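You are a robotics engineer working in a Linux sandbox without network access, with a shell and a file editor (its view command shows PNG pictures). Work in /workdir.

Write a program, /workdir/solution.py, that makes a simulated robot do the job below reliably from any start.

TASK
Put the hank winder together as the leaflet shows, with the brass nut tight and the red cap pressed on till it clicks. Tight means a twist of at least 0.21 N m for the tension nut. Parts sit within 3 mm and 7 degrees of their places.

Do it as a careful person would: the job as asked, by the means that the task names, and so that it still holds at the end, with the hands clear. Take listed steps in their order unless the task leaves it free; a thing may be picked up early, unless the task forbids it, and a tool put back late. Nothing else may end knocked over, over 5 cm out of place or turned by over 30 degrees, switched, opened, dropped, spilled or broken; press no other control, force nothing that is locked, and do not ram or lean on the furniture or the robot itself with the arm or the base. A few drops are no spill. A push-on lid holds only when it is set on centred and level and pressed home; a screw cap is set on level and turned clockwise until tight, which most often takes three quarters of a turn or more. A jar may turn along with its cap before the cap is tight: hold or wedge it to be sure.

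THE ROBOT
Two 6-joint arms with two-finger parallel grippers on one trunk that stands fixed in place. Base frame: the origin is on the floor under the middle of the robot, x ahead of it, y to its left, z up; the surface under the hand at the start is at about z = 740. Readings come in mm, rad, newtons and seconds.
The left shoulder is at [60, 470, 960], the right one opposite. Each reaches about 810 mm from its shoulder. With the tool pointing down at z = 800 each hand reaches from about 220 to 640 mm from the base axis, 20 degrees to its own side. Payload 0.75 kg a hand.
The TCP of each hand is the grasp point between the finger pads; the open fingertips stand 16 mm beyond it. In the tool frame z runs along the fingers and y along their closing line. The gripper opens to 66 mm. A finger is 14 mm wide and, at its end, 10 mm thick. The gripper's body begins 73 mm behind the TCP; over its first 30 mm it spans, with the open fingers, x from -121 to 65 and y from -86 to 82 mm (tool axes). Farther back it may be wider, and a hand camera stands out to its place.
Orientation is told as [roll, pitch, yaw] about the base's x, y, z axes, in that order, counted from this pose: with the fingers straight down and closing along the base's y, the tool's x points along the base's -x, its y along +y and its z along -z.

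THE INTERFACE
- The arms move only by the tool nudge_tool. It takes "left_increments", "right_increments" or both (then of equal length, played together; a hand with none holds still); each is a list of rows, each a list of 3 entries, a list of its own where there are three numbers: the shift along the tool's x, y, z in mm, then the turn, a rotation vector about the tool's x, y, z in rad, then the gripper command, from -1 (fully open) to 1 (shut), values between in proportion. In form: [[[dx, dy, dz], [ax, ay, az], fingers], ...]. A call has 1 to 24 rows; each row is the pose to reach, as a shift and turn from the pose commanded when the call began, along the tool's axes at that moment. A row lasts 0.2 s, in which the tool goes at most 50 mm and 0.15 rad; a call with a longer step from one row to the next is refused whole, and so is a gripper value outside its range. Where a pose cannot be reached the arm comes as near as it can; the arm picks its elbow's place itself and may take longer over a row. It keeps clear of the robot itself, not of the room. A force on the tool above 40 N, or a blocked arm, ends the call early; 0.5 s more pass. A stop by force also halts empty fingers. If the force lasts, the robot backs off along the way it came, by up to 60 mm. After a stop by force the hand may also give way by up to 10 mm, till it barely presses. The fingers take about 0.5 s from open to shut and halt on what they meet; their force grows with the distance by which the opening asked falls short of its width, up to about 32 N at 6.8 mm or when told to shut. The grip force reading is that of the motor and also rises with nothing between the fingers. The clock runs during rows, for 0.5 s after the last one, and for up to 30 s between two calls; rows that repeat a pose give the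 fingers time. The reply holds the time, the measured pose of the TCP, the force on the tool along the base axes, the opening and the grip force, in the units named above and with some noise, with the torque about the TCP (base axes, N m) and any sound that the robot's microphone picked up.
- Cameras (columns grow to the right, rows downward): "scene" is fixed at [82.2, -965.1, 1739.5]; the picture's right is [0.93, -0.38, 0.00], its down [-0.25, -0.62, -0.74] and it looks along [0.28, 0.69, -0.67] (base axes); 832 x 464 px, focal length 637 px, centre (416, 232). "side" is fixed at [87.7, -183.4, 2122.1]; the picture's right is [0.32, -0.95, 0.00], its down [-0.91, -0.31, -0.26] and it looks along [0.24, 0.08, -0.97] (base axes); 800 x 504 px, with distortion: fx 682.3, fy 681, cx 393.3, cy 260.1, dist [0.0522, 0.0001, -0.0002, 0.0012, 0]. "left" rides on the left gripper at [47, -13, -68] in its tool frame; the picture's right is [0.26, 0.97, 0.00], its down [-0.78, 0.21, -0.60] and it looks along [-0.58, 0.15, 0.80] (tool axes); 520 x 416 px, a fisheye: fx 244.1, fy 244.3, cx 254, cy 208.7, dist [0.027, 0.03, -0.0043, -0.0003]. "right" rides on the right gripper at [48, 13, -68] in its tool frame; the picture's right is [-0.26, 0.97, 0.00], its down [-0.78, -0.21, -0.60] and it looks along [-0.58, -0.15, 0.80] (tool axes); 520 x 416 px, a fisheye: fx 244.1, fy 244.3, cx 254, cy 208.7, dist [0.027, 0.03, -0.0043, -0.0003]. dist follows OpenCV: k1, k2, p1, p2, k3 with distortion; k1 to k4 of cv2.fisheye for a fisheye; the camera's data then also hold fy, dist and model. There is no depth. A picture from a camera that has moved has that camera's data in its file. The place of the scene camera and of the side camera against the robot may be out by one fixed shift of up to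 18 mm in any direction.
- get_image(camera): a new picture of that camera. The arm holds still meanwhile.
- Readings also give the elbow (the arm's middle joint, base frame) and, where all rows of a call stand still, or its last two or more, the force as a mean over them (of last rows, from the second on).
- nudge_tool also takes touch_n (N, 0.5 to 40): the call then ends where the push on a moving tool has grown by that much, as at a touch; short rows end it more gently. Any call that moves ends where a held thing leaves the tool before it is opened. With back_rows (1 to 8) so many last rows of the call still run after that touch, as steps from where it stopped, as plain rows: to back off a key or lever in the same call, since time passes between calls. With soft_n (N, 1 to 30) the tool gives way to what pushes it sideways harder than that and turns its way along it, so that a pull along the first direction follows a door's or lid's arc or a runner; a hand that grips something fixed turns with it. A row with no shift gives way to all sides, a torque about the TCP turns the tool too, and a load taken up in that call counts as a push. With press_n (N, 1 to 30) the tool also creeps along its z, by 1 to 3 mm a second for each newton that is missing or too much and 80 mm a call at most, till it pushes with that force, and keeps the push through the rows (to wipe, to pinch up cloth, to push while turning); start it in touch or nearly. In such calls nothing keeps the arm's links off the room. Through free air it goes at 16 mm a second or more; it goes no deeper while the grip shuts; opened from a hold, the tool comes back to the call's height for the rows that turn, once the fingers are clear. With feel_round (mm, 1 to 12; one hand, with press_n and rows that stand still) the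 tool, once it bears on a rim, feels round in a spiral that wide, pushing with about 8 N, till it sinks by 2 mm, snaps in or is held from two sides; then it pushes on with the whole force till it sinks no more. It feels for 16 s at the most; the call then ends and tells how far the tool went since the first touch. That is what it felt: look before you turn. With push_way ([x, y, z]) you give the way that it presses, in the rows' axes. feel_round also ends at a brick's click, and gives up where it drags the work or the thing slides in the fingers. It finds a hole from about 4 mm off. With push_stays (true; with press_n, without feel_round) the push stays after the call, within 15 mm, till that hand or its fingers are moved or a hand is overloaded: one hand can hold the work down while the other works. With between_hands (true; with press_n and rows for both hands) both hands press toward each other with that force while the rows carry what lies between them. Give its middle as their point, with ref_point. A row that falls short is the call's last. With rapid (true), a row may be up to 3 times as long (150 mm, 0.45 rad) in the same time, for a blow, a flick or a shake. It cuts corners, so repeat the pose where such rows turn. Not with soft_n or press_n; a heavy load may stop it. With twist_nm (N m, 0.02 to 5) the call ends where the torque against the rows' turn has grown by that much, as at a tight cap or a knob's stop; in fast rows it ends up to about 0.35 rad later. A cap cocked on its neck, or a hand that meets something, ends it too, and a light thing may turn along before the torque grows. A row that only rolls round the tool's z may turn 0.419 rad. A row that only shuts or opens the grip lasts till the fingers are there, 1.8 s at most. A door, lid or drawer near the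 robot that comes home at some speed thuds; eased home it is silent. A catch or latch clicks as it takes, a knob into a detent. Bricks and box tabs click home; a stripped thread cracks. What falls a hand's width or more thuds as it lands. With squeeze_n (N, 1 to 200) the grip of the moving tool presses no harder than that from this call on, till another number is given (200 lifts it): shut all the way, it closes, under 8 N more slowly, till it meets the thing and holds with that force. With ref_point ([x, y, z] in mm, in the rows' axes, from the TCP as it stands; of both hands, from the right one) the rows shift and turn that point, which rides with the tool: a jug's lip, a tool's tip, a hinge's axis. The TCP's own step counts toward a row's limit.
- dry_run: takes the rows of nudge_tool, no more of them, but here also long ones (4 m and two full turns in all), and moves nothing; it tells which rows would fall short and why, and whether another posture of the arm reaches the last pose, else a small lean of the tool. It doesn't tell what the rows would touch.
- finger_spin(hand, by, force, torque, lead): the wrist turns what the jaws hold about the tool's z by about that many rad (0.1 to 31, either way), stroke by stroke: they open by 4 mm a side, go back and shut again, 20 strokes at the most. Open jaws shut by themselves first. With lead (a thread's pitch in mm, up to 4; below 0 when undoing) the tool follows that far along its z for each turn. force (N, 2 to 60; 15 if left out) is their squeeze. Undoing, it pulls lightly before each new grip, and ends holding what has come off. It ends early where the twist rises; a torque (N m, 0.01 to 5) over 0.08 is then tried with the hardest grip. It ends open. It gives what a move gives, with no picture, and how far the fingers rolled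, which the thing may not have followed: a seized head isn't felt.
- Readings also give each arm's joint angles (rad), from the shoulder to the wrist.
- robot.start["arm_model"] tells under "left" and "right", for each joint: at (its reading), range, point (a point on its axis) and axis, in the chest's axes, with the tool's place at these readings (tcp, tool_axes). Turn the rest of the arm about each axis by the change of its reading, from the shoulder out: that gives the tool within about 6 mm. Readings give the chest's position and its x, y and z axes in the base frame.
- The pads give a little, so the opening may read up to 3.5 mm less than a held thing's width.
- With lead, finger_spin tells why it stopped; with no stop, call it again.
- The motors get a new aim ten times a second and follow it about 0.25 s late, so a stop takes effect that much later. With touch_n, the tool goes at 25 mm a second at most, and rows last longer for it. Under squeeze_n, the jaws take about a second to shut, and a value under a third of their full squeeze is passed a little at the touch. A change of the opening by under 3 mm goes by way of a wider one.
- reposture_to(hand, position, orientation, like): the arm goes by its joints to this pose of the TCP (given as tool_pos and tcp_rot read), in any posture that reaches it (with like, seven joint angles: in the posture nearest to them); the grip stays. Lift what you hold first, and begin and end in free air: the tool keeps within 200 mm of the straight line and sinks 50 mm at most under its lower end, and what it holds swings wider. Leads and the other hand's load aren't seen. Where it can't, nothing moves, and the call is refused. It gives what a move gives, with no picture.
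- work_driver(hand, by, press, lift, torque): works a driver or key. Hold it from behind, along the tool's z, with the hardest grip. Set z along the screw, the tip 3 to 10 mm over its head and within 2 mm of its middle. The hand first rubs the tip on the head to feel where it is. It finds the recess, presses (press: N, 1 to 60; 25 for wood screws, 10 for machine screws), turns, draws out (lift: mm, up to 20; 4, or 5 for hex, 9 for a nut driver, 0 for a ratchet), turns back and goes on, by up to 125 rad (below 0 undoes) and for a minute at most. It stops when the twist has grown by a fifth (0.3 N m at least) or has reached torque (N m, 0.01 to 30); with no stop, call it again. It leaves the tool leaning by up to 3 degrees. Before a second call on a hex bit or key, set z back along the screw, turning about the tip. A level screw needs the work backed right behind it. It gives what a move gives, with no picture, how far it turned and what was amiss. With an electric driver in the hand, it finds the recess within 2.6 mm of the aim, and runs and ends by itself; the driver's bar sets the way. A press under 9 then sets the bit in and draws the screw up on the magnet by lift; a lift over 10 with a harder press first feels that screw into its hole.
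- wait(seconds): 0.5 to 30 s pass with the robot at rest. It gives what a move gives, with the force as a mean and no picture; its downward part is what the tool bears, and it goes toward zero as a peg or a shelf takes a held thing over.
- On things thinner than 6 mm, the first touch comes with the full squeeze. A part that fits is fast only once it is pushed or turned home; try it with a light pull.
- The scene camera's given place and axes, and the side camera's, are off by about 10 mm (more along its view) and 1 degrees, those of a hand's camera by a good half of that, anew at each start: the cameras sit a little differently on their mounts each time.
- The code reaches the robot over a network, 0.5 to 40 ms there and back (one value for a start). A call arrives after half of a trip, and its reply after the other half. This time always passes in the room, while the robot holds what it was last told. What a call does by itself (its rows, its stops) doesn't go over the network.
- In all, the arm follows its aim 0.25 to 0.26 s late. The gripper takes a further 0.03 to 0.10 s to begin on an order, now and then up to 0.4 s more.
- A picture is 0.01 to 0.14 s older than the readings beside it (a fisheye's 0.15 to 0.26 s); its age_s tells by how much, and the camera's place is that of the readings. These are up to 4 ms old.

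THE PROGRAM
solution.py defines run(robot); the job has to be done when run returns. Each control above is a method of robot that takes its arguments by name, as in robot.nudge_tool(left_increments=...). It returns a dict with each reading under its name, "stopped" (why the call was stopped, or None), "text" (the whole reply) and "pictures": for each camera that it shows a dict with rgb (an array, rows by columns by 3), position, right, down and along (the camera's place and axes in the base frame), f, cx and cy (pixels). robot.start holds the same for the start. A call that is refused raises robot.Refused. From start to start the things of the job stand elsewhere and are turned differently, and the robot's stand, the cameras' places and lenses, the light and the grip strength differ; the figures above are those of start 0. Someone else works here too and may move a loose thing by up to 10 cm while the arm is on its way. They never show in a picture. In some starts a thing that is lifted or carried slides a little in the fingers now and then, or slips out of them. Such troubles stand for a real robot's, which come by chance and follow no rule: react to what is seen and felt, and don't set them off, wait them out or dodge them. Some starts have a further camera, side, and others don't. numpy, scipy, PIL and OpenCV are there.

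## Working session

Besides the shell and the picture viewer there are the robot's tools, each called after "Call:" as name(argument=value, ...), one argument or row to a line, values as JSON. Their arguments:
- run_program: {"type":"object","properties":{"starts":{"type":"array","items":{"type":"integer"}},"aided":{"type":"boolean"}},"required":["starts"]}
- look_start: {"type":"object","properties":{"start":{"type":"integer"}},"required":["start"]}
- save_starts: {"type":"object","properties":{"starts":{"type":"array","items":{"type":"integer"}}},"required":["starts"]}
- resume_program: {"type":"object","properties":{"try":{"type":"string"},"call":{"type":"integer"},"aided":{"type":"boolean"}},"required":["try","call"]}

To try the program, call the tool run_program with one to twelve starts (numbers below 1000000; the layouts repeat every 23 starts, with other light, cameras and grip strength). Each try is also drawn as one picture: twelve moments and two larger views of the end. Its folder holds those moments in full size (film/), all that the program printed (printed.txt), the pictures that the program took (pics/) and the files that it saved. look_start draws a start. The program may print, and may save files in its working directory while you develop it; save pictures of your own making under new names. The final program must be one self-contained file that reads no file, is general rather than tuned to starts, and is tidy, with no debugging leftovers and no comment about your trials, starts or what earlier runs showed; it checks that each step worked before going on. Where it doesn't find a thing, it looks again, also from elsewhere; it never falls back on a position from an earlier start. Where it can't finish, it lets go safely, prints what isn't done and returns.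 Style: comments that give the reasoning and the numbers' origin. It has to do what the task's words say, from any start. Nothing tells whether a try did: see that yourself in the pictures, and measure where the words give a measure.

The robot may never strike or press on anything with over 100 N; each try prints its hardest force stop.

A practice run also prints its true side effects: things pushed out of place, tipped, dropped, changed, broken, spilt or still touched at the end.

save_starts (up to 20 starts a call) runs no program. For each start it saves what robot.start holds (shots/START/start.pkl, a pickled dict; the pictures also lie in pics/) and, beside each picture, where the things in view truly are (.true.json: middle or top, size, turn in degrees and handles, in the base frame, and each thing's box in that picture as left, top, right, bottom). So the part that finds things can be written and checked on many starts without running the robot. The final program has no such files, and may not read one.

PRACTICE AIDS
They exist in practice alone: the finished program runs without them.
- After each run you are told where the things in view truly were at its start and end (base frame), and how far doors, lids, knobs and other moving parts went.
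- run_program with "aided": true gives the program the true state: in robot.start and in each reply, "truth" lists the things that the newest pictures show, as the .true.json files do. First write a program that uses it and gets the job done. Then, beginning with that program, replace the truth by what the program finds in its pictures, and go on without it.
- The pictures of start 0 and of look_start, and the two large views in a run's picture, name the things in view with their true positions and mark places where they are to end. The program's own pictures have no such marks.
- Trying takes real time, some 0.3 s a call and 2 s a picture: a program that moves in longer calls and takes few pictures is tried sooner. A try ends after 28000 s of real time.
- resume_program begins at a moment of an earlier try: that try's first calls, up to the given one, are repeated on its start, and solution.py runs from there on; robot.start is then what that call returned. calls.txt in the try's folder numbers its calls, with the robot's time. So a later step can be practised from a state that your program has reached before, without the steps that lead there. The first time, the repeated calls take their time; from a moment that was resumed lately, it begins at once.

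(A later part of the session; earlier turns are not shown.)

Call:
run_program(
  starts=[5030,5028,5034,6000,6001,6002,6003,6004,6005,6006,6007,6008],
)

```text
start 5030: the program ran to its end; ended at 1310 s after 809 calls; force stops 0; side effects: none; picture: runs/042_start5030/film.png
truly, at the start (base frame, mm): cork drag washer middle [391.0, -135.0, 754.0], turned 39.0 degrees; feed spool middle [629.0, 194.0, 769.0], turned 134.0 degrees; tension cone middle [349.0, 205.0, 748.0], turned -85.0 degrees; line guide middle [616.0, -91.0, 782.0], turned -91.0 degrees; arm bush middle [399.0, 70.0, 763.0], turned -55.0 degrees; winding arm middle [575.0, -3.0, 757.0], turned -86.0 degrees; hank peg middle [402.0, 247.0, 773.0], turned 59.0 degrees; hank peg middle [342.0, 5.0, 773.0], turned -34.0 degrees; tension nut middle [651.0, -133.0, 758.0], turned -173.0 degrees; spindle cap middle [487.0, 201.0, 758.0], turned -59.0 degrees; winder parts board middle [529.0, 36.0, 752.0], turned -91.0 degrees; winder base middle [510.0, -315.0, 787.0], turned -90.0 degrees
truly, at the end (base frame, mm): cork drag washer middle [510.0, -199.0, 760.0], turned -36.0 degrees; feed spool middle [510.0, -200.0, 786.0], turned 168.0 degrees; tension cone middle [510.0, -200.0, 814.0], turned 30.0 degrees; line guide middle [510.0, -263.0, 787.0], turned 90.0 degrees; arm bush middle [510.0, -380.0, 768.0], turned 56.0 degrees; winding arm middle [510.0, -380.0, 790.0], turned -91.0 degrees; hank peg middle [512.0, -315.0, 816.0], turned 75.0 degrees; hank peg middle [508.0, -445.0, 816.0], turned -90.0 degrees; tension nut middle [510.0, -200.0, 831.0], turned -97.0 degrees; spindle cap middle [510.0, -380.0, 808.0], turned -92.0 degrees; yellow beaded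 hook middle [427.0, -608.0, 756.0], turned -82.0 degrees; blue beaded hook middle [513.0, -625.0, 756.0], turned -96.0 degrees; winder base middle [510.0, -315.0, 787.0], turned -90.0 degrees; yellow rig braid middle [441.0, -713.0, 750.0]
The winder is put together.
pics 87 cpu 39 mem 311 fitted 10

start 5028: the program ran to its end; ended at 1497 s after 910 calls; force stops 0; side effects: none; picture: runs/042_start5028/film.png
truly, at the start (base frame, mm): cork drag washer middle [470.0, 165.0, 755.0], turned -33.0 degrees; feed spool middle [338.0, 352.0, 769.0], turned -98.0 degrees; tension cone middle [607.0, 146.0, 757.0], turned -96.0 degrees; line guide middle [560.0, 70.0, 782.0], turned -90.0 degrees; arm bush middle [303.0, 241.0, 754.0], turned -131.0 degrees; winding arm middle [551.0, 313.0, 764.0], turned -20.0 degrees; hank peg middle [373.0, 234.0, 782.0], turned -60.0 degrees; hank peg middle [625.0, 214.0, 773.0], turned 25.0 degrees; tension nut middle [322.0, 3.0, 749.0], turned -32.0 degrees; spindle cap middle [291.0, 143.0, 749.0], turned -103.0 degrees; winder parts board middle [470.0, 195.0, 752.0], turned -90.0 degrees; winder base middle [460.0, -165.0, 787.0], turned -90.0 degrees
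truly, at the end (base frame, mm): cork drag washer middle [459.0, -50.0, 760.0], turned -62.0 degrees; feed spool middle [461.0, -50.0, 786.0], turned 48.0 degrees; tension cone middle [460.0, -50.0, 814.0], turned 139.0 degrees; line guide middle [460.0, -113.0, 787.0], turned -90.0 degrees; arm bush middle [460.0, -230.0, 768.0], turned 161.0 degrees; winding arm middle [460.0, -230.0, 790.0], turned -90.0 degrees; hank peg middle [460.0, -295.0, 816.0], turned -66.0 degrees; hank peg middle [460.0, -165.0, 816.0], turned -21.0 degrees; tension nut middle [460.0, -50.0, 831.0], turned -56.0 degrees; spindle cap middle [460.0, -230.0, 808.0], turned 109.0 degrees; yellow beaded hook middle [377.0, -458.0, 756.0], turned -82.0 degrees; yellow rig braid middle [390.0, -563.0, 750.0]; blue beaded hook middle [462.0, -476.0, 756.0], turned -96.0 degrees; yellow lead weight middle [396.0, -647.0, 757.0], turned -104.0 degrees; blue rig braid middle [470.0, -578.0, 750.0]; rig parts board middle [470.0, -575.0, 747.0], turned -90.0 degrees
The winder is put together.
pics 96 cpu 50 mem 289 fitted 10

start 5034: the program ran to its end; ended at 2029 s after 1208 calls; force stops 8, the hardest at 40 N; side effects: none; picture: runs/042_start5034/film.png
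truly, at the start (base frame, mm): cork drag washer middle [306.0, 146.0, 746.0], turned -57.0 degrees; feed spool middle [410.0, 281.0, 766.0], turned 170.0 degrees; tension cone middle [544.0, 21.0, 757.0], turned -136.0 degrees; line guide middle [560.0, -30.0, 782.0], turned -90.0 degrees; arm bush middle [426.0, 186.0, 763.0], turned -94.0 degrees; winding arm middle [624.0, 255.0, 756.0], turned -170.0 degrees; hank peg middle [462.0, 80.0, 782.0], turned 81.0 degrees; hank peg middle [639.0, 185.0, 773.0], turned -71.0 degrees; tension nut middle [311.0, 246.0, 749.0], turned 40.0 degrees; spindle cap middle [608.0, 47.0, 758.0], turned 30.0 degrees; winder parts board middle [470.0, 95.0, 752.0], turned -90.0 degrees; winder base middle [460.0, -265.0, 787.0], turned -90.0 degrees; winder leaflet middle [759.0, -97.0, 873.0], turned -89.0 degrees
truly, at the end (base frame, mm): cork drag washer middle [459.0, -150.0, 760.0], turned -76.0 degrees; feed spool middle [459.0, -150.0, 786.0], turned 131.0 degrees; tension cone middle [460.0, -150.0, 814.0], turned 143.0 degrees; line guide middle [459.0, -213.0, 787.0], turned -90.0 degrees; arm bush middle [377.0, 95.0, 769.0], turned -30.0 degrees; winding arm middle [614.0, 226.0, 755.0], turned -159.0 degrees; hank peg middle [388.0, -133.0, 749.0], turned 145.0 degrees; hank peg middle [639.0, 185.0, 773.0], turned -71.0 degrees; tension nut middle [459.0, -150.0, 831.0], turned -22.0 degrees; spindle cap middle [619.0, 25.0, 749.0], turned 148.0 degrees; yellow beaded hook middle [377.0, -558.0, 756.0], turned -82.0 degrees; blue beaded hook middle [462.0, -576.0, 756.0], turned -96.0 degrees; yellow rig braid middle [390.0, -663.0, 750.0]; winder base middle [459.0, -265.0, 787.0], turned -90.0 degrees;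 blue rig braid middle [470.0, -678.0, 750.0]; rig parts board middle [470.0, -675.0, 747.0], turned -90.0 degrees
Not done: the bush could not be put on. Not on the winder: bush, winding arm, red cap, peg, peg.
pics 150 cpu 77 mem 326 fitted 5

start 6000: the program ran to its end; ended at 1487 s after 925 calls; force stops 0; side effects: none; picture: runs/042_start6000/film.png
truly, at the start (base frame, mm): cork drag washer middle [306.0, 146.0, 746.0], turned -57.0 degrees; feed spool middle [410.0, 281.0, 766.0], turned 170.0 degrees; tension cone middle [544.0, 21.0, 757.0], turned -136.0 degrees; line guide middle [560.0, -30.0, 782.0], turned -90.0 degrees; arm bush middle [426.0, 187.0, 763.0], turned -94.0 degrees; winding arm middle [624.0, 255.0, 756.0], turned -170.0 degrees; hank peg middle [462.0, 80.0, 782.0], turned 81.0 degrees; hank peg middle [639.0, 185.0, 773.0], turned -71.0 degrees; tension nut middle [311.0, 246.0, 749.0], turned 40.0 degrees; spindle cap middle [608.0, 47.0, 758.0], turned 30.0 degrees; winder parts board middle [470.0, 95.0, 752.0], turned -90.0 degrees; winder base middle [460.0, -265.0, 787.0], turned -90.0 degrees; winder leaflet middle [759.0, -97.0, 873.0], turned -89.0 degrees
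truly, at the end (base frame, mm): cork drag washer middle [460.0, -149.0, 760.0], turned -147.0 degrees; feed spool middle [460.0, -150.0, 786.0], turned 39.0 degrees; tension cone middle [460.0, -150.0, 814.0], turned 121.0 degrees; line guide middle [460.0, -212.0, 787.0], turned -91.0 degrees; arm bush middle [460.0, -330.0, 768.0], turned -145.0 degrees; winding arm middle [460.0, -330.0, 790.0], turned 90.0 degrees; hank peg middle [460.0, -394.0, 816.0], turned -58.0 degrees; hank peg middle [461.0, -265.0, 816.0], turned -133.0 degrees; tension nut middle [460.0, -150.0, 831.0], turned -18.0 degrees; spindle cap middle [460.0, -330.0, 808.0], turned -58.0 degrees; yellow beaded hook middle [377.0, -558.0, 756.0], turned -82.0 degrees; blue beaded hook middle [463.0, -575.0, 756.0], turned -96.0 degrees; yellow rig braid middle [391.0, -663.0, 750.0]; winder base middle [460.0, -265.0, 787.0], turned -90.0 degrees; blue rig braid middle [471.0, -678.0, 750.0]; rig parts board middle [470.0, -675.0, 747.0], turned -90.0 degrees
The winder is put together.
pics 98 cpu 48 mem 328 fitted 10

start 6001: the program ran to its end; ended at 1312 s after 781 calls; force stops 0; side effects: none; picture: runs/042_start6001/film.png
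truly, at the start (base frame, mm): cork drag washer middle [399.0, -28.0, 755.0], turned -90.0 degrees; feed spool middle [359.0, 280.0, 766.0], turned -62.0 degrees; tension cone middle [433.0, 272.0, 755.0], turned 172.0 degrees; line guide middle [560.0, -30.0, 782.0], turned -90.0 degrees; arm bush middle [396.0, 68.0, 763.0], turned -173.0 degrees; winding arm middle [637.0, 51.0, 748.0], turned -96.0 degrees; hank peg middle [381.0, -73.0, 782.0], turned -174.0 degrees; hank peg middle [379.0, -117.0, 773.0], turned 92.0 degrees; tension nut middle [321.0, 170.0, 753.0], turned -91.0 degrees; spindle cap middle [307.0, -158.0, 749.0], turned 32.0 degrees; winder base middle [460.0, -265.0, 787.0], turned -90.0 degrees; winder parts board middle [470.0, 95.0, 752.0], turned -90.0 degrees
truly, at the end (base frame, mm): cork drag washer middle [460.0, -150.0, 760.0], turned -90.0 degrees; feed spool middle [460.0, -150.0, 786.0], turned 25.0 degrees; tension cone middle [460.0, -150.0, 814.0], turned 148.0 degrees; line guide middle [460.0, -213.0, 787.0], turned -90.0 degrees; arm bush middle [460.0, -330.0, 768.0], turned -169.0 degrees; winding arm middle [460.0, -329.0, 790.0], turned 91.0 degrees; hank peg middle [461.0, -394.0, 816.0], turned 112.0 degrees; hank peg middle [460.0, -264.0, 816.0], turned 76.0 degrees; tension nut middle [460.0, -150.0, 831.0], turned -137.0 degrees; spindle cap middle [460.0, -330.0, 808.0], turned 17.0 degrees; yellow beaded hook middle [377.0, -558.0, 756.0], turned -82.0 degrees; blue beaded hook middle [463.0, -575.0, 756.0], turned -96.0 degrees; yellow rig braid middle [391.0, -663.0, 750.0]; winder base middle [460.0, -265.0, 787.0], turned -90.0 degrees; blue rig braid middle [471.0, -678.0, 750.0]; rig parts board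 middle [470.0, -675.0, 747.0], turned -90.0 degrees
The winder is put together.
pics 84 cpu 45 mem 320 fitted 10

start 6002: the program ran to its end; ended at 1444 s after 894 calls; force stops 0; side effects: none; picture: runs/042_start6002/film.png
truly, at the start (base frame, mm): cork drag washer middle [320.0, -76.0, 752.0], turned 1.0 degrees; feed spool middle [601.0, 228.0, 766.0], turned -165.0 degrees; tension cone middle [390.0, 191.0, 757.0], turned -20.0 degrees; line guide middle [560.0, -80.0, 782.0], turned -90.0 degrees; arm bush middle [307.0, 185.0, 753.0], turned 80.0 degrees; winding arm middle [460.0, 85.0, 765.0], turned -90.0 degrees; hank peg middle [644.0, 108.0, 749.0], turned -80.0 degrees; hank peg middle [638.0, -29.0, 773.0], turned -46.0 degrees; tension nut middle [433.0, -33.0, 758.0], turned 33.0 degrees; spindle cap middle [618.0, -161.0, 749.0], turned 31.0 degrees; winder parts board middle [470.0, 45.0, 752.0], turned -90.0 degrees; winder base middle [460.0, -315.0, 787.0], turned -90.0 degrees
truly, at the end (base frame, mm): cork drag washer middle [460.0, -200.0, 760.0], turned -54.0 degrees; feed spool middle [460.0, -200.0, 786.0], turned -12.0 degrees; tension cone middle [460.0, -199.0, 814.0], turned 134.0 degrees; line guide middle [460.0, -263.0, 787.0], turned 90.0 degrees; arm bush middle [460.0, -380.0, 768.0], turned -19.0 degrees; winding arm middle [460.0, -380.0, 790.0], turned -91.0 degrees; hank peg middle [460.0, -445.0, 816.0], turned -107.0 degrees; hank peg middle [461.0, -315.0, 816.0], turned -134.0 degrees; tension nut middle [460.0, -200.0, 831.0], turned -12.0 degrees; spindle cap middle [460.0, -380.0, 808.0], turned -7.0 degrees; yellow beaded hook middle [377.0, -608.0, 756.0], turned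 -82.0 degrees; blue beaded hook middle [462.0, -626.0, 756.0], turned -96.0 degrees; winder base middle [460.0, -315.0, 787.0], turned -90.0 degrees; yellow rig braid middle [390.0, -713.0, 750.0]; red beaded hook middle [559.0, -612.0, 756.0], turned -76.0 degrees; blue rig braid middle [470.0, -728.0, 750.0]
The winder is put together.
pics 89 cpu 41 mem 296 fitted 10

start 6003: the program ran to its end; ended at 1313 s after 802 calls; force stops 0; side effects: none; picture: runs/042_start6003/film.png
truly, at the start (base frame, mm): cork drag washer middle [405.0, 86.0, 755.0], turned 110.0 degrees; feed spool middle [649.0, -45.0, 760.0], turned -63.0 degrees; tension cone middle [308.0, -43.0, 748.0], turned 107.0 degrees; line guide middle [560.0, -130.0, 782.0], turned -90.0 degrees; arm bush middle [451.0, 192.0, 754.0], turned -41.0 degrees; winding arm middle [580.0, 98.0, 760.0], turned 11.0 degrees; hank peg middle [310.0, 182.0, 773.0], turned -110.0 degrees; hank peg middle [574.0, -226.0, 773.0], turned 65.0 degrees; tension nut middle [511.0, 20.0, 758.0], turned 85.0 degrees; spindle cap middle [299.0, 77.0, 749.0], turned -137.0 degrees; yellow beaded hook middle [377.0, -658.0, 756.0], turned -82.0 degrees; yellow rig braid middle [390.0, -763.0, 750.0]; winder parts board middle [470.0, -5.0, 752.0], turned -90.0 degrees; blue beaded hook middle [462.0, -676.0, 756.0], turned -96.0 degrees; yellow lead weight middle [396.0, -847.0, 757.0], turned -104.0 degrees; blue rig braid middle [470.0, -778.0, 750.0]
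truly, at the end (base frame, mm): cork drag washer middle [460.0, -250.0, 760.0], turned 37.0 degrees; feed spool middle [460.0, -250.0, 786.0], turned 53.0 degrees; tension cone middle [460.0, -250.0, 814.0], turned -121.0 degrees; line guide middle [460.0, -313.0, 787.0], turned -89.0 degrees; arm bush middle [460.0, -430.0, 768.0], turned -98.0 degrees; winding arm middle [460.0, -430.0, 790.0], turned -89.0 degrees; hank peg middle [461.0, -494.0, 816.0], turned -163.0 degrees; hank peg middle [459.0, -365.0, 816.0], turned 73.0 degrees; tension nut middle [460.0, -250.0, 831.0], turned 5.0 degrees; spindle cap middle [460.0, -430.0, 808.0], turned -150.0 degrees; yellow beaded hook middle [377.0, -658.0, 756.0], turned -82.0 degrees; winder base middle [460.0, -365.0, 787.0], turned -90.0 degrees; blue beaded hook middle [462.0, -676.0, 756.0], turned -96.0 degrees; yellow rig braid middle [390.0, -763.0, 750.0]; red beaded hook middle [559.0, -662.0, 756.0], turned -76.0 degrees
The winder is put together.
pics 90 cpu 40 mem 301 fitted 10

start 6004: the program ran to its end; ended at 1385 s after 831 calls; force stops 0; side effects: none; picture: runs/042_start6004/film.png
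truly, at the start (base frame, mm): cork drag washer middle [362.0, -80.0, 753.0], turned -160.0 degrees; feed spool middle [623.0, 67.0, 766.0], turned -97.0 degrees; tension cone middle [639.0, 195.0, 748.0], turned -98.0 degrees; line guide middle [560.0, -30.0, 782.0], turned -90.0 degrees; arm bush middle [302.0, 236.0, 753.0], turned -85.0 degrees; winding arm middle [460.0, 135.0, 765.0], turned -90.0 degrees; hank peg middle [535.0, 277.0, 773.0], turned 41.0 degrees; hank peg middle [577.0, -112.0, 773.0], turned -102.0 degrees; tension nut middle [345.0, 183.0, 758.0], turned -153.0 degrees; spindle cap middle [532.0, 42.0, 758.0], turned -47.0 degrees; winder parts board middle [470.0, 95.0, 752.0], turned -90.0 degrees; winder base middle [460.0, -265.0, 787.0], turned -90.0 degrees
truly, at the end (base frame, mm): cork drag washer middle [460.0, -150.0, 760.0], turned 145.0 degrees; feed spool middle [460.0, -150.0, 786.0], turned 22.0 degrees; tension cone middle [460.0, -150.0, 814.0], turned 39.0 degrees; line guide middle [460.0, -213.0, 787.0], turned -91.0 degrees; arm bush middle [460.0, -330.0, 768.0], turned -88.0 degrees; winding arm middle [460.0, -330.0, 790.0], turned -89.0 degrees; hank peg middle [461.0, -395.0, 816.0], turned -14.0 degrees; hank peg middle [459.0, -265.0, 816.0], turned -104.0 degrees; tension nut middle [460.0, -150.0, 831.0], turned 157.0 degrees; spindle cap middle [460.0, -330.0, 808.0], turned -105.0 degrees; yellow beaded hook middle [377.0, -558.0, 756.0], turned -82.0 degrees; blue beaded hook middle [463.0, -575.0, 756.0], turned -96.0 degrees; yellow rig braid middle [391.0, -663.0, 750.0]; winder base middle [460.0, -265.0, 787.0], turned -90.0 degrees; rig parts board middle [470.0, -675.0, 747.0], turned -90.0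 degrees; red beaded hook middle [559.0, -562.0, 756.0], turned -76.0 degrees
The winder is put together.
pics 91 cpu 40 mem 291 fitted 10

start 6005: the program ran to its end; ended at 1294 s after 817 calls; force stops 0; side effects: none; picture: runs/042_start6005/film.png
truly, at the start (base frame, mm): cork drag washer middle [344.0, -1.0, 754.0], turned -108.0 degrees; feed spool middle [572.0, 161.0, 769.0], turned 95.0 degrees; tension cone middle [611.0, -104.0, 748.0], turned 69.0 degrees; line guide middle [576.0, -24.0, 782.0], turned -92.0 degrees; arm bush middle [358.0, 130.0, 763.0], turned -2.0 degrees; winding arm middle [480.0, 143.0, 765.0], turned -92.0 degrees; hank peg middle [531.0, 49.0, 782.0], turned -140.0 degrees; hank peg middle [390.0, 286.0, 773.0], turned 73.0 degrees; tension nut middle [418.0, 55.0, 758.0], turned -78.0 degrees; spindle cap middle [497.0, -48.0, 758.0], turned -54.0 degrees; winder base middle [460.0, -265.0, 787.0], turned -90.0 degrees; winder parts board middle [489.0, 103.0, 752.0], turned -92.0 degrees; yellow beaded hook middle [377.0, -558.0, 756.0], turned -82.0 degrees; blue beaded hook middle [462.0, -576.0, 756.0], turned -96.0 degrees; red beaded hook middle [559.0, -562.0, 756.0], turned -76.0 degrees
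truly, at the end (base frame, mm): cork drag washer middle [459.0, -150.0, 760.0], turned -83.0 degrees; feed spool middle [460.0, -150.0, 786.0], turned -60.0 degrees; tension cone middle [460.0, -150.0, 814.0], turned 74.0 degrees; line guide middle [459.0, -213.0, 787.0], turned -90.0 degrees; arm bush middle [459.0, -330.0, 768.0], turned -47.0 degrees; winding arm middle [460.0, -330.0, 790.0], turned 91.0 degrees; hank peg middle [461.0, -395.0, 816.0], turned 180.0 degrees; hank peg middle [459.0, -265.0, 816.0], turned 15.0 degrees; tension nut middle [460.0, -150.0, 831.0], turned -106.0 degrees; spindle cap middle [460.0, -330.0, 808.0], turned -75.0 degrees; yellow beaded hook middle [377.0, -558.0, 756.0], turned -82.0 degrees; blue beaded hook middle [462.0, -576.0, 756.0], turned -96.0 degrees; yellow rig braid middle [390.0, -663.0, 750.0]; winder base middle [460.0, -265.0, 787.0], turned -90.0 degrees; blue rig braid middle [470.0, -678.0, 750.0]; rig parts board middle [470.0, -675.0, 747.0], turned -90.0 degrees
The winder is put together.
pics 89 cpu 40 mem 285 fitted 10

start 6006: the program ran to its end; ended at 1596 s after 941 calls; force stops 0; side effects: none; picture: runs/042_start6006/film.png
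truly, at the start (base frame, mm): cork drag washer middle [310.0, -3.0, 746.0], turned -175.0 degrees; feed spool middle [470.0, 101.0, 769.0], turned 119.0 degrees; tension cone middle [614.0, 55.0, 757.0], turned -54.0 degrees; line guide middle [566.0, 23.0, 782.0], turned -90.0 degrees; arm bush middle [306.0, 162.0, 753.0], turned 88.0 degrees; winding arm middle [453.0, 243.0, 764.0], turned -105.0 degrees; hank peg middle [300.0, 121.0, 773.0], turned -96.0 degrees; hank peg middle [609.0, -52.0, 773.0], turned 92.0 degrees; tension nut middle [522.0, 179.0, 758.0], turned 119.0 degrees; spindle cap middle [345.0, 67.0, 758.0], turned 73.0 degrees; winder base middle [460.0, -215.0, 787.0], turned -90.0 degrees; winder parts board middle [476.0, 148.0, 752.0], turned -90.0 degrees
truly, at the end (base frame, mm): cork drag washer middle [459.0, -100.0, 760.0], turned 150.0 degrees; feed spool middle [459.0, -100.0, 786.0], turned -29.0 degrees; tension cone middle [459.0, -100.0, 814.0], turned -180.0 degrees; line guide middle [459.0, -163.0, 787.0], turned -90.0 degrees; arm bush middle [459.0, -280.0, 768.0], turned 167.0 degrees; winding arm middle [459.0, -280.0, 790.0], turned 91.0 degrees; hank peg middle [457.0, -214.0, 817.0], turned -139.0 degrees; hank peg middle [461.0, -344.0, 816.0], turned 14.0 degrees; tension nut middle [459.0, -100.0, 831.0], turned 56.0 degrees; spindle cap middle [460.0, -280.0, 808.0], turned 36.0 degrees; yellow beaded hook middle [377.0, -508.0, 756.0], turned -82.0 degrees; blue beaded hook middle [462.0, -526.0, 756.0], turned -96.0 degrees; yellow rig braid middle [390.0, -613.0, 750.0]; yellow lead weight middle [396.0, -697.0, 757.0], turned -104.0 degrees; blue rig braid middle [470.0, -628.0, 750.0]; rig parts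 board middle [470.0, -625.0, 747.0], turned -90.0 degrees
The winder is put together.
pics 96 cpu 45 mem 291 fitted 10

start 6007: the program ran to its end; ended at 1456 s after 874 calls; force stops 0; side effects: none; picture: runs/042_start6007/film.png
truly, at the start (base frame, mm): cork drag washer middle [375.0, -25.0, 755.0], turned -90.0 degrees; feed spool middle [569.0, 174.0, 769.0], turned 165.0 degrees; tension cone middle [490.0, 29.0, 757.0], turned -160.0 degrees; line guide middle [560.0, -30.0, 782.0], turned -90.0 degrees; arm bush middle [377.0, -105.0, 753.0], turned 17.0 degrees; winding arm middle [621.0, -74.0, 756.0], turned 176.0 degrees; hank peg middle [637.0, 115.0, 773.0], turned -70.0 degrees; hank peg middle [546.0, -126.0, 773.0], turned -165.0 degrees; tension nut middle [317.0, 285.0, 749.0], turned -24.0 degrees; spindle cap middle [519.0, 85.0, 758.0], turned 87.0 degrees; winder parts board middle [470.0, 95.0, 752.0], turned -90.0 degrees; winder base middle [460.0, -265.0, 787.0], turned -90.0 degrees
truly, at the end (base frame, mm): cork drag washer middle [460.0, -150.0, 760.0], turned -119.0 degrees; feed spool middle [460.0, -150.0, 786.0], turned -177.0 degrees; tension cone middle [460.0, -150.0, 814.0], turned -48.0 degrees; line guide middle [460.0, -213.0, 787.0], turned -90.0 degrees; arm bush middle [460.0, -330.0, 768.0], turned 109.0 degrees; winding arm middle [460.0, -330.0, 790.0], turned -91.0 degrees; hank peg middle [458.0, -395.0, 816.0], turned -89.0 degrees; hank peg middle [461.0, -265.0, 816.0], turned 64.0 degrees; tension nut middle [460.0, -150.0, 831.0], turned -88.0 degrees; spindle cap middle [460.0, -330.0, 808.0], turned 25.0 degrees; yellow beaded hook middle [377.0, -558.0, 756.0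], turned -82.0 degrees; blue beaded hook middle [462.0, -576.0, 756.0], turned -96.0 degrees; yellow rig braid middle [390.0, -663.0, 750.0]; winder base middle [460.0, -265.0, 787.0], turned -90.0 degrees; blue rig braid middle [470.0, -678.0, 750.0]; rig parts board middle [470.0, -675.0, 747.0], turned -90.0 degrees
The winder is put together.
pics 96 cpu 44 mem 308 fitted 10

start 6008: the program ran to its end; ended at 1339 s after 788 calls; force stops 0; side effects: none; picture: runs/042_start6008/film.png
truly, at the start (base frame, mm): cork drag washer middle [307.0, 87.0, 746.0], turned 119.0 degrees; feed spool middle [530.0, -12.0, 769.0], turned 110.0 degrees; tension cone middle [411.0, 199.0, 748.0], turned 39.0 degrees; line guide middle [560.0, -130.0, 782.0], turned -90.0 degrees; arm bush middle [299.0, -119.0, 753.0], turned -84.0 degrees; winding arm middle [460.0, 35.0, 765.0], turned -90.0 degrees; hank peg middle [352.0, -72.0, 782.0], turned 6.0 degrees; hank peg middle [620.0, 86.0, 773.0], turned 80.0 degrees; tension nut middle [480.0, -97.0, 758.0], turned -139.0 degrees; spindle cap middle [405.0, -196.0, 751.0], turned -179.0 degrees; winder base middle [460.0, -365.0, 787.0], turned -90.0 degrees; winder parts board middle [470.0, -5.0, 752.0], turned -90.0 degrees
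truly, at the end (base frame, mm): cork drag washer middle [459.0, -250.0, 760.0], turned 49.0 degrees; feed spool middle [459.0, -250.0, 786.0], turned -160.0 degrees; tension cone middle [459.0, -250.0, 814.0], turned 115.0 degrees; line guide middle [459.0, -313.0, 787.0], turned -90.0 degrees; arm bush middle [460.0, -430.0, 768.0], turned 114.0 degrees; winding arm middle [460.0, -430.0, 790.0], turned 90.0 degrees; hank peg middle [460.0, -495.0, 816.0], turned -48.0 degrees; hank peg middle [460.0, -365.0, 816.0], turned 25.0 degrees; tension nut middle [459.0, -250.0, 831.0], turned -161.0 degrees; spindle cap middle [460.0, -430.0, 808.0], turned 99.0 degrees; yellow beaded hook middle [377.0, -658.0, 756.0], turned -82.0 degrees; winder base middle [460.0, -365.0, 787.0], turned -90.0 degrees; blue beaded hook middle [462.0, -676.0, 756.0], turned -96.0 degrees; yellow rig braid middle [390.0, -763.0, 750.0]; red beaded hook middle [559.0, -662.0, 756.0], turned -76.0 degrees
The winder is put together.
pics 88 cpu 42 mem 286 fitted 10
```

```bash
cd /workdir; ls runs/042_start5034; grep -E 'PRINT|DRAG|UNSEEN|NOT SEEN|DOUBT|NONE|FINGERTIPS|heard: (pop|thud)|force|left the' runs/042_*/say.txt | cut -c5-230; wc -l runs/042_start5034/say.txt
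```

```text
calls.txt
film
film.png
log.pkl
pics
printed.txt
say.txt
solution.py
trace.txt
/042_start5028/say.txt:380 672 ! r  6 : the held thing left the tool
/042_start5028/say.txt:908 1489 PRINT The winder is put together.
/042_start5028/say.txt:910 1497 PRINT pics 96 cpu 50 mem 289 fitted 10
/042_start5030/say.txt:808 1305 PRINT The winder is put together.
/042_start5030/say.txt:809 1310 PRINT pics 87 cpu 39 mem 311 fitted 10
/042_start5034/say.txt:500 897 ! r  4 : the force on the tool passed its limit at 40 N 
/042_start5034/say.txt:502 900 ! r  5 : the force on the tool passed its limit at 40 N 
/042_start5034/say.txt:504 903 ! r  3 : the force on the tool passed its limit at 40 N 
/042_start5034/say.txt:505 905 PRINT The line guide: the way is blocked.
/042_start5034/say.txt:506 907 ! r  7 : the force on the tool passed its limit at 40 N 
/042_start5034/say.txt:508 910 ! r  4 : the force on the tool passed its limit at 40 N 
/042_start5034/say.txt:509 911 ! r  3 : the force on the tool passed its limit at 40 N 
/042_start5034/say.txt:510 912 ! r  4 : the force on the tool passed its limit at 40 N 
/042_start5034/say.txt:512 916 ! r  7 : the force on the tool passed its limit at 40 N 
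/042_start5034/say.txt:521 935 PRINT Setting the line guide aside: something lies on the spot where it was to be set down.
/042_start5034/say.txt:550 978 PRINT The line guide: not where it was: peg.
/042_start5034/say.txt:608 1066 PRINT The bush: not where it was: bush.
/042_start5034/say.txt:634 1114 PRINT The bush: something lies on the spot where it was to be set down.
/042_start5034/say.txt:642 1124 PRINT Setting the bush aside: something lies on the spot where it was to be set down.
/042_start5034/say.txt:651 1138 PRINT Setting the bush aside: something lies on the spot where it was to be set down.
/042_start5034/say.txt:690 1203 PRINT The bush: something lies on the spot where it was to be set down.
/042_start5034/say.txt:697 1211 PRINT Setting the bush aside: something lies on the spot where it was to be set down.
/042_start5034/say.txt:705 1224 PRINT Setting the bush aside: something lies on the spot where it was to be set down.
/042_start5034/say.txt:743 1288 PRINT The bush: something lies on the spot where it was to be set down.
/042_start5034/say.txt:751 1298 PRINT Setting the bush aside: something lies on the spot where it was to be set down.
/042_start5034/say.txt:760 1312 PRINT Setting the bush aside: something lies on the spot where it was to be set down.
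/042_start5034/say.txt:798 1376 PRINT The bush: something lies on the spot where it was to be set down.
/042_start5034/say.txt:806 1385 PRINT Setting the bush aside: something lies on the spot where it was to be set down.
/042_start5034/say.txt:816 1400 PRINT Setting the bush aside: something lies on the spot where it was to be set down.
/042_start5034/say.txt:854 1464 PRINT The bush: something lies on the spot where it was to be set down.
/042_start5034/say.txt:861 1472 PRINT Setting the bush aside: something lies on the spot where it was to be set down.
/042_start5034/say.txt:869 1485 PRINT Setting the bush aside: something lies on the spot where it was to be set down.
/042_start5034/say.txt:907 1550 PRINT The bush: something lies on the spot where it was to be set down.
/042_start5034/say.txt:915 1559 PRINT Setting the bush aside: something lies on the spot where it was to be set down.
/042_start5034/say.txt:926 1574 PRINT Setting the bush aside: something lies on the spot where it was to be set down.
/042_start5034/say.txt:965 1640 PRINT The bush: something lies on the spot where it was to be set down.
/042_start5034/say.txt:973 1649 PRINT Setting the bush aside: something lies on the spot where it was to be set down.
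/042_start5034/say.txt:982 1663 PRINT Setting the bush aside: something lies on the spot where it was to be set down.
/042_start5034/say.txt:1023 1732 PRINT The bush: something lies on the spot where it was to be set down.
/042_start5034/say.txt:1031 1742 PRINT Setting the bush aside: something lies on the spot where it was to be set down.
/042_start5034/say.txt:1070 1808 PRINT The bush: something lies on the spot where it was to be set down.
/042_start5034/say.txt:1078 1818 PRINT Setting the bush aside: something lies on the spot where it was to be set down.
/042_start5034/say.txt:1086 1830 PRINT Setting the bush aside: something lies on the spot where it was to be set down.
/042_start5034/say.txt:1125 1896 PRINT The bush: something lies on the spot where it was to be set down.
/042_start5034/say.txt:1133 1905 PRINT Setting the bush aside: something lies on the spot where it was to be set down.
/042_start5034/say.txt:1141 1919 PRINT Setting the bush aside: something lies on the spot where it was to be set down.
/042_start5034/say.txt:1181 1986 PRINT The bush: something lies on the spot where it was to be set down.
/042_start5034/say.txt:1189 1995 PRINT Setting the bush aside: something lies on the spot where it was to be set down.
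/042_start5034/say.txt:1207 2025 PRINT Not done: the bush could not be put on. Not on the winder: bush, winding arm, red cap, peg, peg.
/042_start5034/say.txt:1208 2029 PRINT pics 150 cpu 77 mem 326 fitted 5
/042_start6000/say.txt:483 838 PRINT The line guide: the fingers are held up.
/042_start6000/say.txt:923 1481 PRINT The winder is put together.
/042_start6000/say.txt:925 1487 PRINT pics 98 cpu 48 mem 328 fitted 10
/042_start6001/say.txt:556 969 DRAG True
/042_start6001/say.txt:580 1020 DRAG True
/042_start6001/say.txt:779 1306 PRINT The winder is put together.
/042_start6001/say.txt:781 1312 PRINT pics 84 cpu 45 mem 320 fitted 10
/042_start6002/say.txt:140 290 PRINT The spool: the fingers are held up.
/042_start6002/say.txt:391 705 ! r  4 : the held thing left the tool
/042_start6002/say.txt:725 1180 ! r heard: pop
/042_start6002/say.txt:765 1227 FINGERTIPS True
/042_start6002/say.txt:892 1436 PRINT The winder is put together.
/042_start6002/say.txt:894 1444 PRINT pics 89 cpu 41 mem 296 fitted 10
/042_start6003/say.txt:325 568 ! l heard: thud  16 : the held thing left the tool
/042_start6003/say.txt:325 568 PRINT The nut: it is not between the fingers.
/042_start6003/say.txt:532 912 PRINT The bush: not where it was: bush.
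/042_start6003/say.txt:800 1306 PRINT The winder is put together.
/042_start6003/say.txt:802 1313 PRINT pics 90 cpu 40 mem 301 fitted 10
/042_start6004/say.txt:829 1377 PRINT The winder is put together.
/042_start6004/say.txt:831 1385 PRINT pics 91 cpu 40 mem 291 fitted 10
/042_start6005/say.txt:169 326 PRINT The spool: not where it was: spool.
/042_start6005/say.txt:815 1288 PRINT The winder is put together.
/042_start6005/say.txt:817 1294 PRINT pics 89 cpu 40 mem 285 fitted 10
/042_start6006/say.txt:162 320 PRINT The spool: not where it was: spool.
/042_start6006/say.txt:223 414 ! l  10 : the held thing left the tool
/042_start6006/say.txt:223 414 PRINT The cone: it is not between the fingers.
/042_start6006/say.txt:939 1590 PRINT The winder is put together.
/042_start6006/say.txt:941 1596 PRINT pics 96 cpu 45 mem 291 fitted 10
/042_start6007/say.txt:562 968 DRAG True
/042_start6007/say.txt:872 1448 PRINT The winder is put together.
/042_start6007/say.txt:874 1456 PRINT pics 96 cpu 44 mem 308 fitted 10
/042_start6008/say.txt:503 858 PRINT The winding arm: the fingers closed to 30.3 mm, not to its 28 mm.
/042_start6008/say.txt:786 1332 PRINT The winder is put together.
/042_start6008/say.txt:788 1339 PRINT pics 88 cpu 42 mem 286 fitted 10
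293 runs/042_start5034/say.txt
```

```bash
cd /workdir && cat src/g_worker.py
```

```text
# ------------------------------------------------------------------------------------------------ moving and looking

# From this height a hand camera takes in a whole plate. The spots for the board are counted sideways from the base.
LOOKOUT_HEIGHT = 1045
BASE_LOOKOUTS = np.array([(400, -120), (400, -250), (340, -80), (480, -200), (420, -400), (340, -180)])
BOARD_LOOKOUTS = np.array([(380, 440), (330, 430), (420, 500), (350, 520), (300, 390), (450, 470)])


class Worker:
    """Moves the hands about the room without touching anything, and looks at things."""

    def __init__(self, robot):
        self.calibration, self.sounds = Calibration(), []
        self.hands = [Hand(robot, side, self.calibration, self.sounds) for side in ("right", "left")]
        self.right, self.left = self.hands
        self.room = Room(self.calibration)
        self.swept = []  # the pictures of the last sweep

    def rest_pose(self, hand):
        """Above the arm's own foot, clear of the table and of the other arm."""
        return at(SHOULDER[hand.side] + (220, 0, 70)) @ POINTING_DOWN

    def rest(self, hand):
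        if norm(place_of(hand.tool) - place_of(self.rest_pose(hand))) > 60:
            self.cross(hand, self.rest_pose(hand))

    def travel(self, hand, goal):
        self.rest(self.left if hand is self.right else self.right)
        self.cross(hand, goal)

    def bulk(self, hand):
        """Points on the gripper and on its load, in tool axes."""
        load = [apply(hand.load.pose, hand.load.part.shape.solid[::9])] if hand.load else []
        return np.vstack([BODY, gripper_fingers(round(max(hand.opening, hand.width))), *load])

    def cross(self, hand, goal):
        """Go up as far as needed, across and down to goal."""
        heights, points = self.room.heights().widened(10), self.bulk(hand)
        pace = 22 if hand.load else 26
        for _ in range(3):
            # Rising at the rim of its reach, the arm draws in rather than stretch any more.
            start, elbow = hand.tool, min(STRETCHED, hand.q[2], hand.joints_for(goal)[2])
            if norm(place_of(goal - start)[:2]) > 80:  # a tall part may have been moved into the way
                heights = Heights(np.maximum(heights.z, TALLEST))
            for rise, drop in sorted(grid(*[(0, 15, 30, 50, 75, 100, 140, 200)] * 2), key=sum):
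                over, above = at(rise * Z) @ start, at(drop * Z) @ goal
                if heights.gap(np.array([over, above]), points).min() > 10:
                    path = hand.line(above, pace, over, elbow)
                    if heights.gap(hand.tool_at(path), points).min() > 10:
                        break
            else:
                raise Trouble("no free way")
            path = [*(hand.line(over, pace, None, elbow) if rise else []), *path,
                    *(hand.line(goal, pace, above, elbow) if drop else [])]
            if hand.play(path + path[-1:]):
                return
            hand.go(at(25 * Z) @ hand.tool, 10)
            pace = 14
        raise Trouble("the way is blocked")

    def look(self, hand, calibrating=False):
        view = hand.look()
        self.calibration.add(view, 45 if calibrating else 16)
        if calibrating:
            self.calibration.refine(view)
        return view

    def find_plate(self, plate, hand, spots):
        """Find a plate afresh from high up. All four edges have to lock, since a finger's outline may pass for one."""
        calibration = self.calibration
        for x, y in spots:
            self.travel(hand, at((x, y, LOOKOUT_HEIGHT)) @ POINTING_DOWN)
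            view, before = hand.look(), (calibration.state.copy(), calibration.information)
            calibration.guess(plate, view)
            calibration.add(view, 45, (plate,))
            if view.locks(plate).all():
                return view
            calibration.state, calibration.information = before
        raise Trouble(f"the {'base' if plate is BASE else 'parts board'} is not to be seen")

    def follow_base(self):
        """Find the base again from high up, first near where it was."""
        calibration = self.calibration
        for x, y in BASE_LOOKOUTS[:2]:
            self.travel(self.right, at((x, y, LOOKOUT_HEIGHT)) @ POINTING_DOWN)
            view, before = self.right.look(), (calibration.state.copy(), calibration.information)
            calibration.loosen(BASE, 15)
            calibration.loosen(BOARD, 3)
            calibration.add(view, 45)
            if view.fixes(BASE):
                break
            calibration.state, calibration.information = before
        else:
            self.find_plate(BASE, self.right, BASE_LOOKOUTS[::-1])
        self.room.map_fixtures()

    def look_at_base(self, hand, slid):
        """A picture from just over the base, which may have slid by about so much since the last one."""
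        self.calibration.loosen(BASE, slid)
        view = self.look(hand)
        if BASE not in view.edges:
            self.calibration.loosen(BASE, 8)
            self.calibration.add(view, 45)
        self.room.map_fixtures()
        return view

    def check_base(self, hand):
        """A picture after the hand has worked on the base. If that leaves the base's place open, it is found anew."""
        view = self.look_at_base(hand, 2.5)
        if not view.fixes(BASE):
            self.follow_base()
            view.locate()
        return view

    def look_at(self, spot, distance, earlier=(), hands=None, varied=False):
        """Take a picture of spot with the tool distance from it, from another direction than the earlier ones.

        varied: from wrist angles unlike those of the pictures so far, which is what calibration needs.
        """
        azimuth, lean, roll = grid(np.arange(0, 360, 30), (0, 15, 30, 45), np.arange(0, 360, 30)).T * DEG
        heights = self.room.heights().widened(14)
        for back in (distance, distance + 50, distance + 100):
            poses = at(spot) @ about(Z, azimuth) @ about(Y, -lean) @ about(Z, roll) @ POINTING_DOWN @ at(-back * Z)
            options = []
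            for hand in hands or self.hands:
                q = hand.joints_for(poses)
                eyes = apply(poses, np.array([[48.0, 0, -68]]))[:, 0]
                cost = (0.2 * norm(q - hand.q) + 0.5 * lean + 0.5 * np.maximum(abs(q[:, 3]) - 0.9, 0)
                        + 7 * np.maximum(STRETCHED - q[:, 2], 0))
                for view in earlier:
                    cost += 4 * np.maximum(35 * DEG - angle(eyes - spot, view.eye - spot), 0)
                if varied:
                    used = [view.q for view in self.calibration.views if view.hand is hand] + [hand.q]
                    cost -= np.min([norm((q - other) * (1, 1, 1, 1.5, 1.5, 0.6)) for other in used], 0)
                # Until an arm is calibrated, and the parts are found, the hand keeps well above the tallest part.
                usable = (room_to_limits(q) > 0.05) & (place_of(poses)[:, 2] > (870 if varied else 0))
                options += [(cost[k], hand, poses[k]) for k in np.nonzero(usable)[0]]
            for _, hand, goal in sorted(options, key=lambda option: option[0]):
                if heights.gap(goal[None], np.vstack([BODY, gripper_fingers(OPEN)]))[0] > 18:
                    if hand.opening < OPEN:
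                        hand.grip(OPEN)
                    self.travel(hand, goal)
                    return self.look(hand, varied)
        return None

    def sweep(self, varied=False):
        """Pictures of the whole work area, each hand taking the spots on its side."""
        board, base = self.room.board, self.room.base
        plan = [(self.right, base, ((0, -80), (-60, 60), (70, 100))),
                (self.right, board, ((130, -160), (130, -60), (20, -90), (-130, -140), (-110, -30), (0, 0))),
                (self.left, board, ((-130, 150), (0, 160), (130, 160), (140, 50), (110, -60), (0, -40), (-90, -110),
                                    (-120, 40)))]
        views = [self.look_at(apply(plate, np.array([x, y, BOARD_TOP])), 150, self.swept, [hand], varied)
                 for hand, plate, spots in plan for x, y in spots]
        self.swept = [view for view in views if view]
        return self.swept

    def survey(self):
        """Find the plates from high up, calibrate both arms on them, then find the leaflet and the parts."""
        views = [self.find_plate(BASE, self.right, BASE_LOOKOUTS)]
        views += [self.find_plate(BOARD, self.left, BOARD_LOOKOUTS + (0, self.room.base[1, 3]))]
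        for view in views:  # each may show some of the other plate too, which ties the two arms together
            self.calibration.add(view, 45)
            self.calibration.refine(view)
        self.room.map_fixtures()
        views += self.sweep(True)
        for view in views:
            view.locate()
        self.room.leaflet = find_leaflet(views)
        self.room.near_edge, self.room.left_edge = find_table(views, place_of(self.room.board))
        self.room.map_fixtures()
        self.search(self.room.parts, None, views)

    def confirm(self, part, view):
        """Sharpen a part's pose with a new picture. False if that picture does not show it there."""
        shape = part.shape
        for old in part.views:
            old.locate()
        others = [old for old in part.views if angle(old.eye - part.middle, view.eye - part.middle) > 15 * DEG]
        views = [view] + others[:3]
        spot = np.r_[part.middle[:2], apply(part.pose, shape.solid)[:, 2].min()]
        fit = self.room.fit(shape, views, np.concatenate([[part.pose], resting_poses(shape, spot)]))
        if not Fit(shape, [view], fit.pose[None], (1.5, 1.2), (0.3, 0.3, 0.3, 0.01, 0.01, 0.01)).good:
            return False
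        part.pose, part.views = fit.pose, views
        return True

    def look_round(self, spot, distance, count=2, earlier=()):
        """Pictures of spot from several sides."""
        views = []
        for _ in range(count):
            views += filter(None, [self.look_at(spot, distance, [*earlier, *views])])
        return views

    def search(self, parts, spot, views=()):
        """Look for parts in the given pictures or round spot, then everywhere, then closely at whatever is like them.

        Gives all the pictures.
        """
        views, visited = list(views), []
        hints = self.room.find(parts, views) if views else []
        for stage in range(2 if spot is None else 0, 7):
            hints = [hint for hint in hints if all(norm(hint - other) > 40 for other in visited)]
            if all(part.pose is not None for part in parts) or stage > 2 and not hints:
                break
            if stage < 2:
                views += self.look_round(spot, (130, 190)[stage], 2, views)
            elif stage == 2:
                views += self.sweep()
            else:
                visited.append(hints[0])
                views += self.look_round(hints[0], 110, 3)
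            hints = self.room.find(parts, views)
        return views
```

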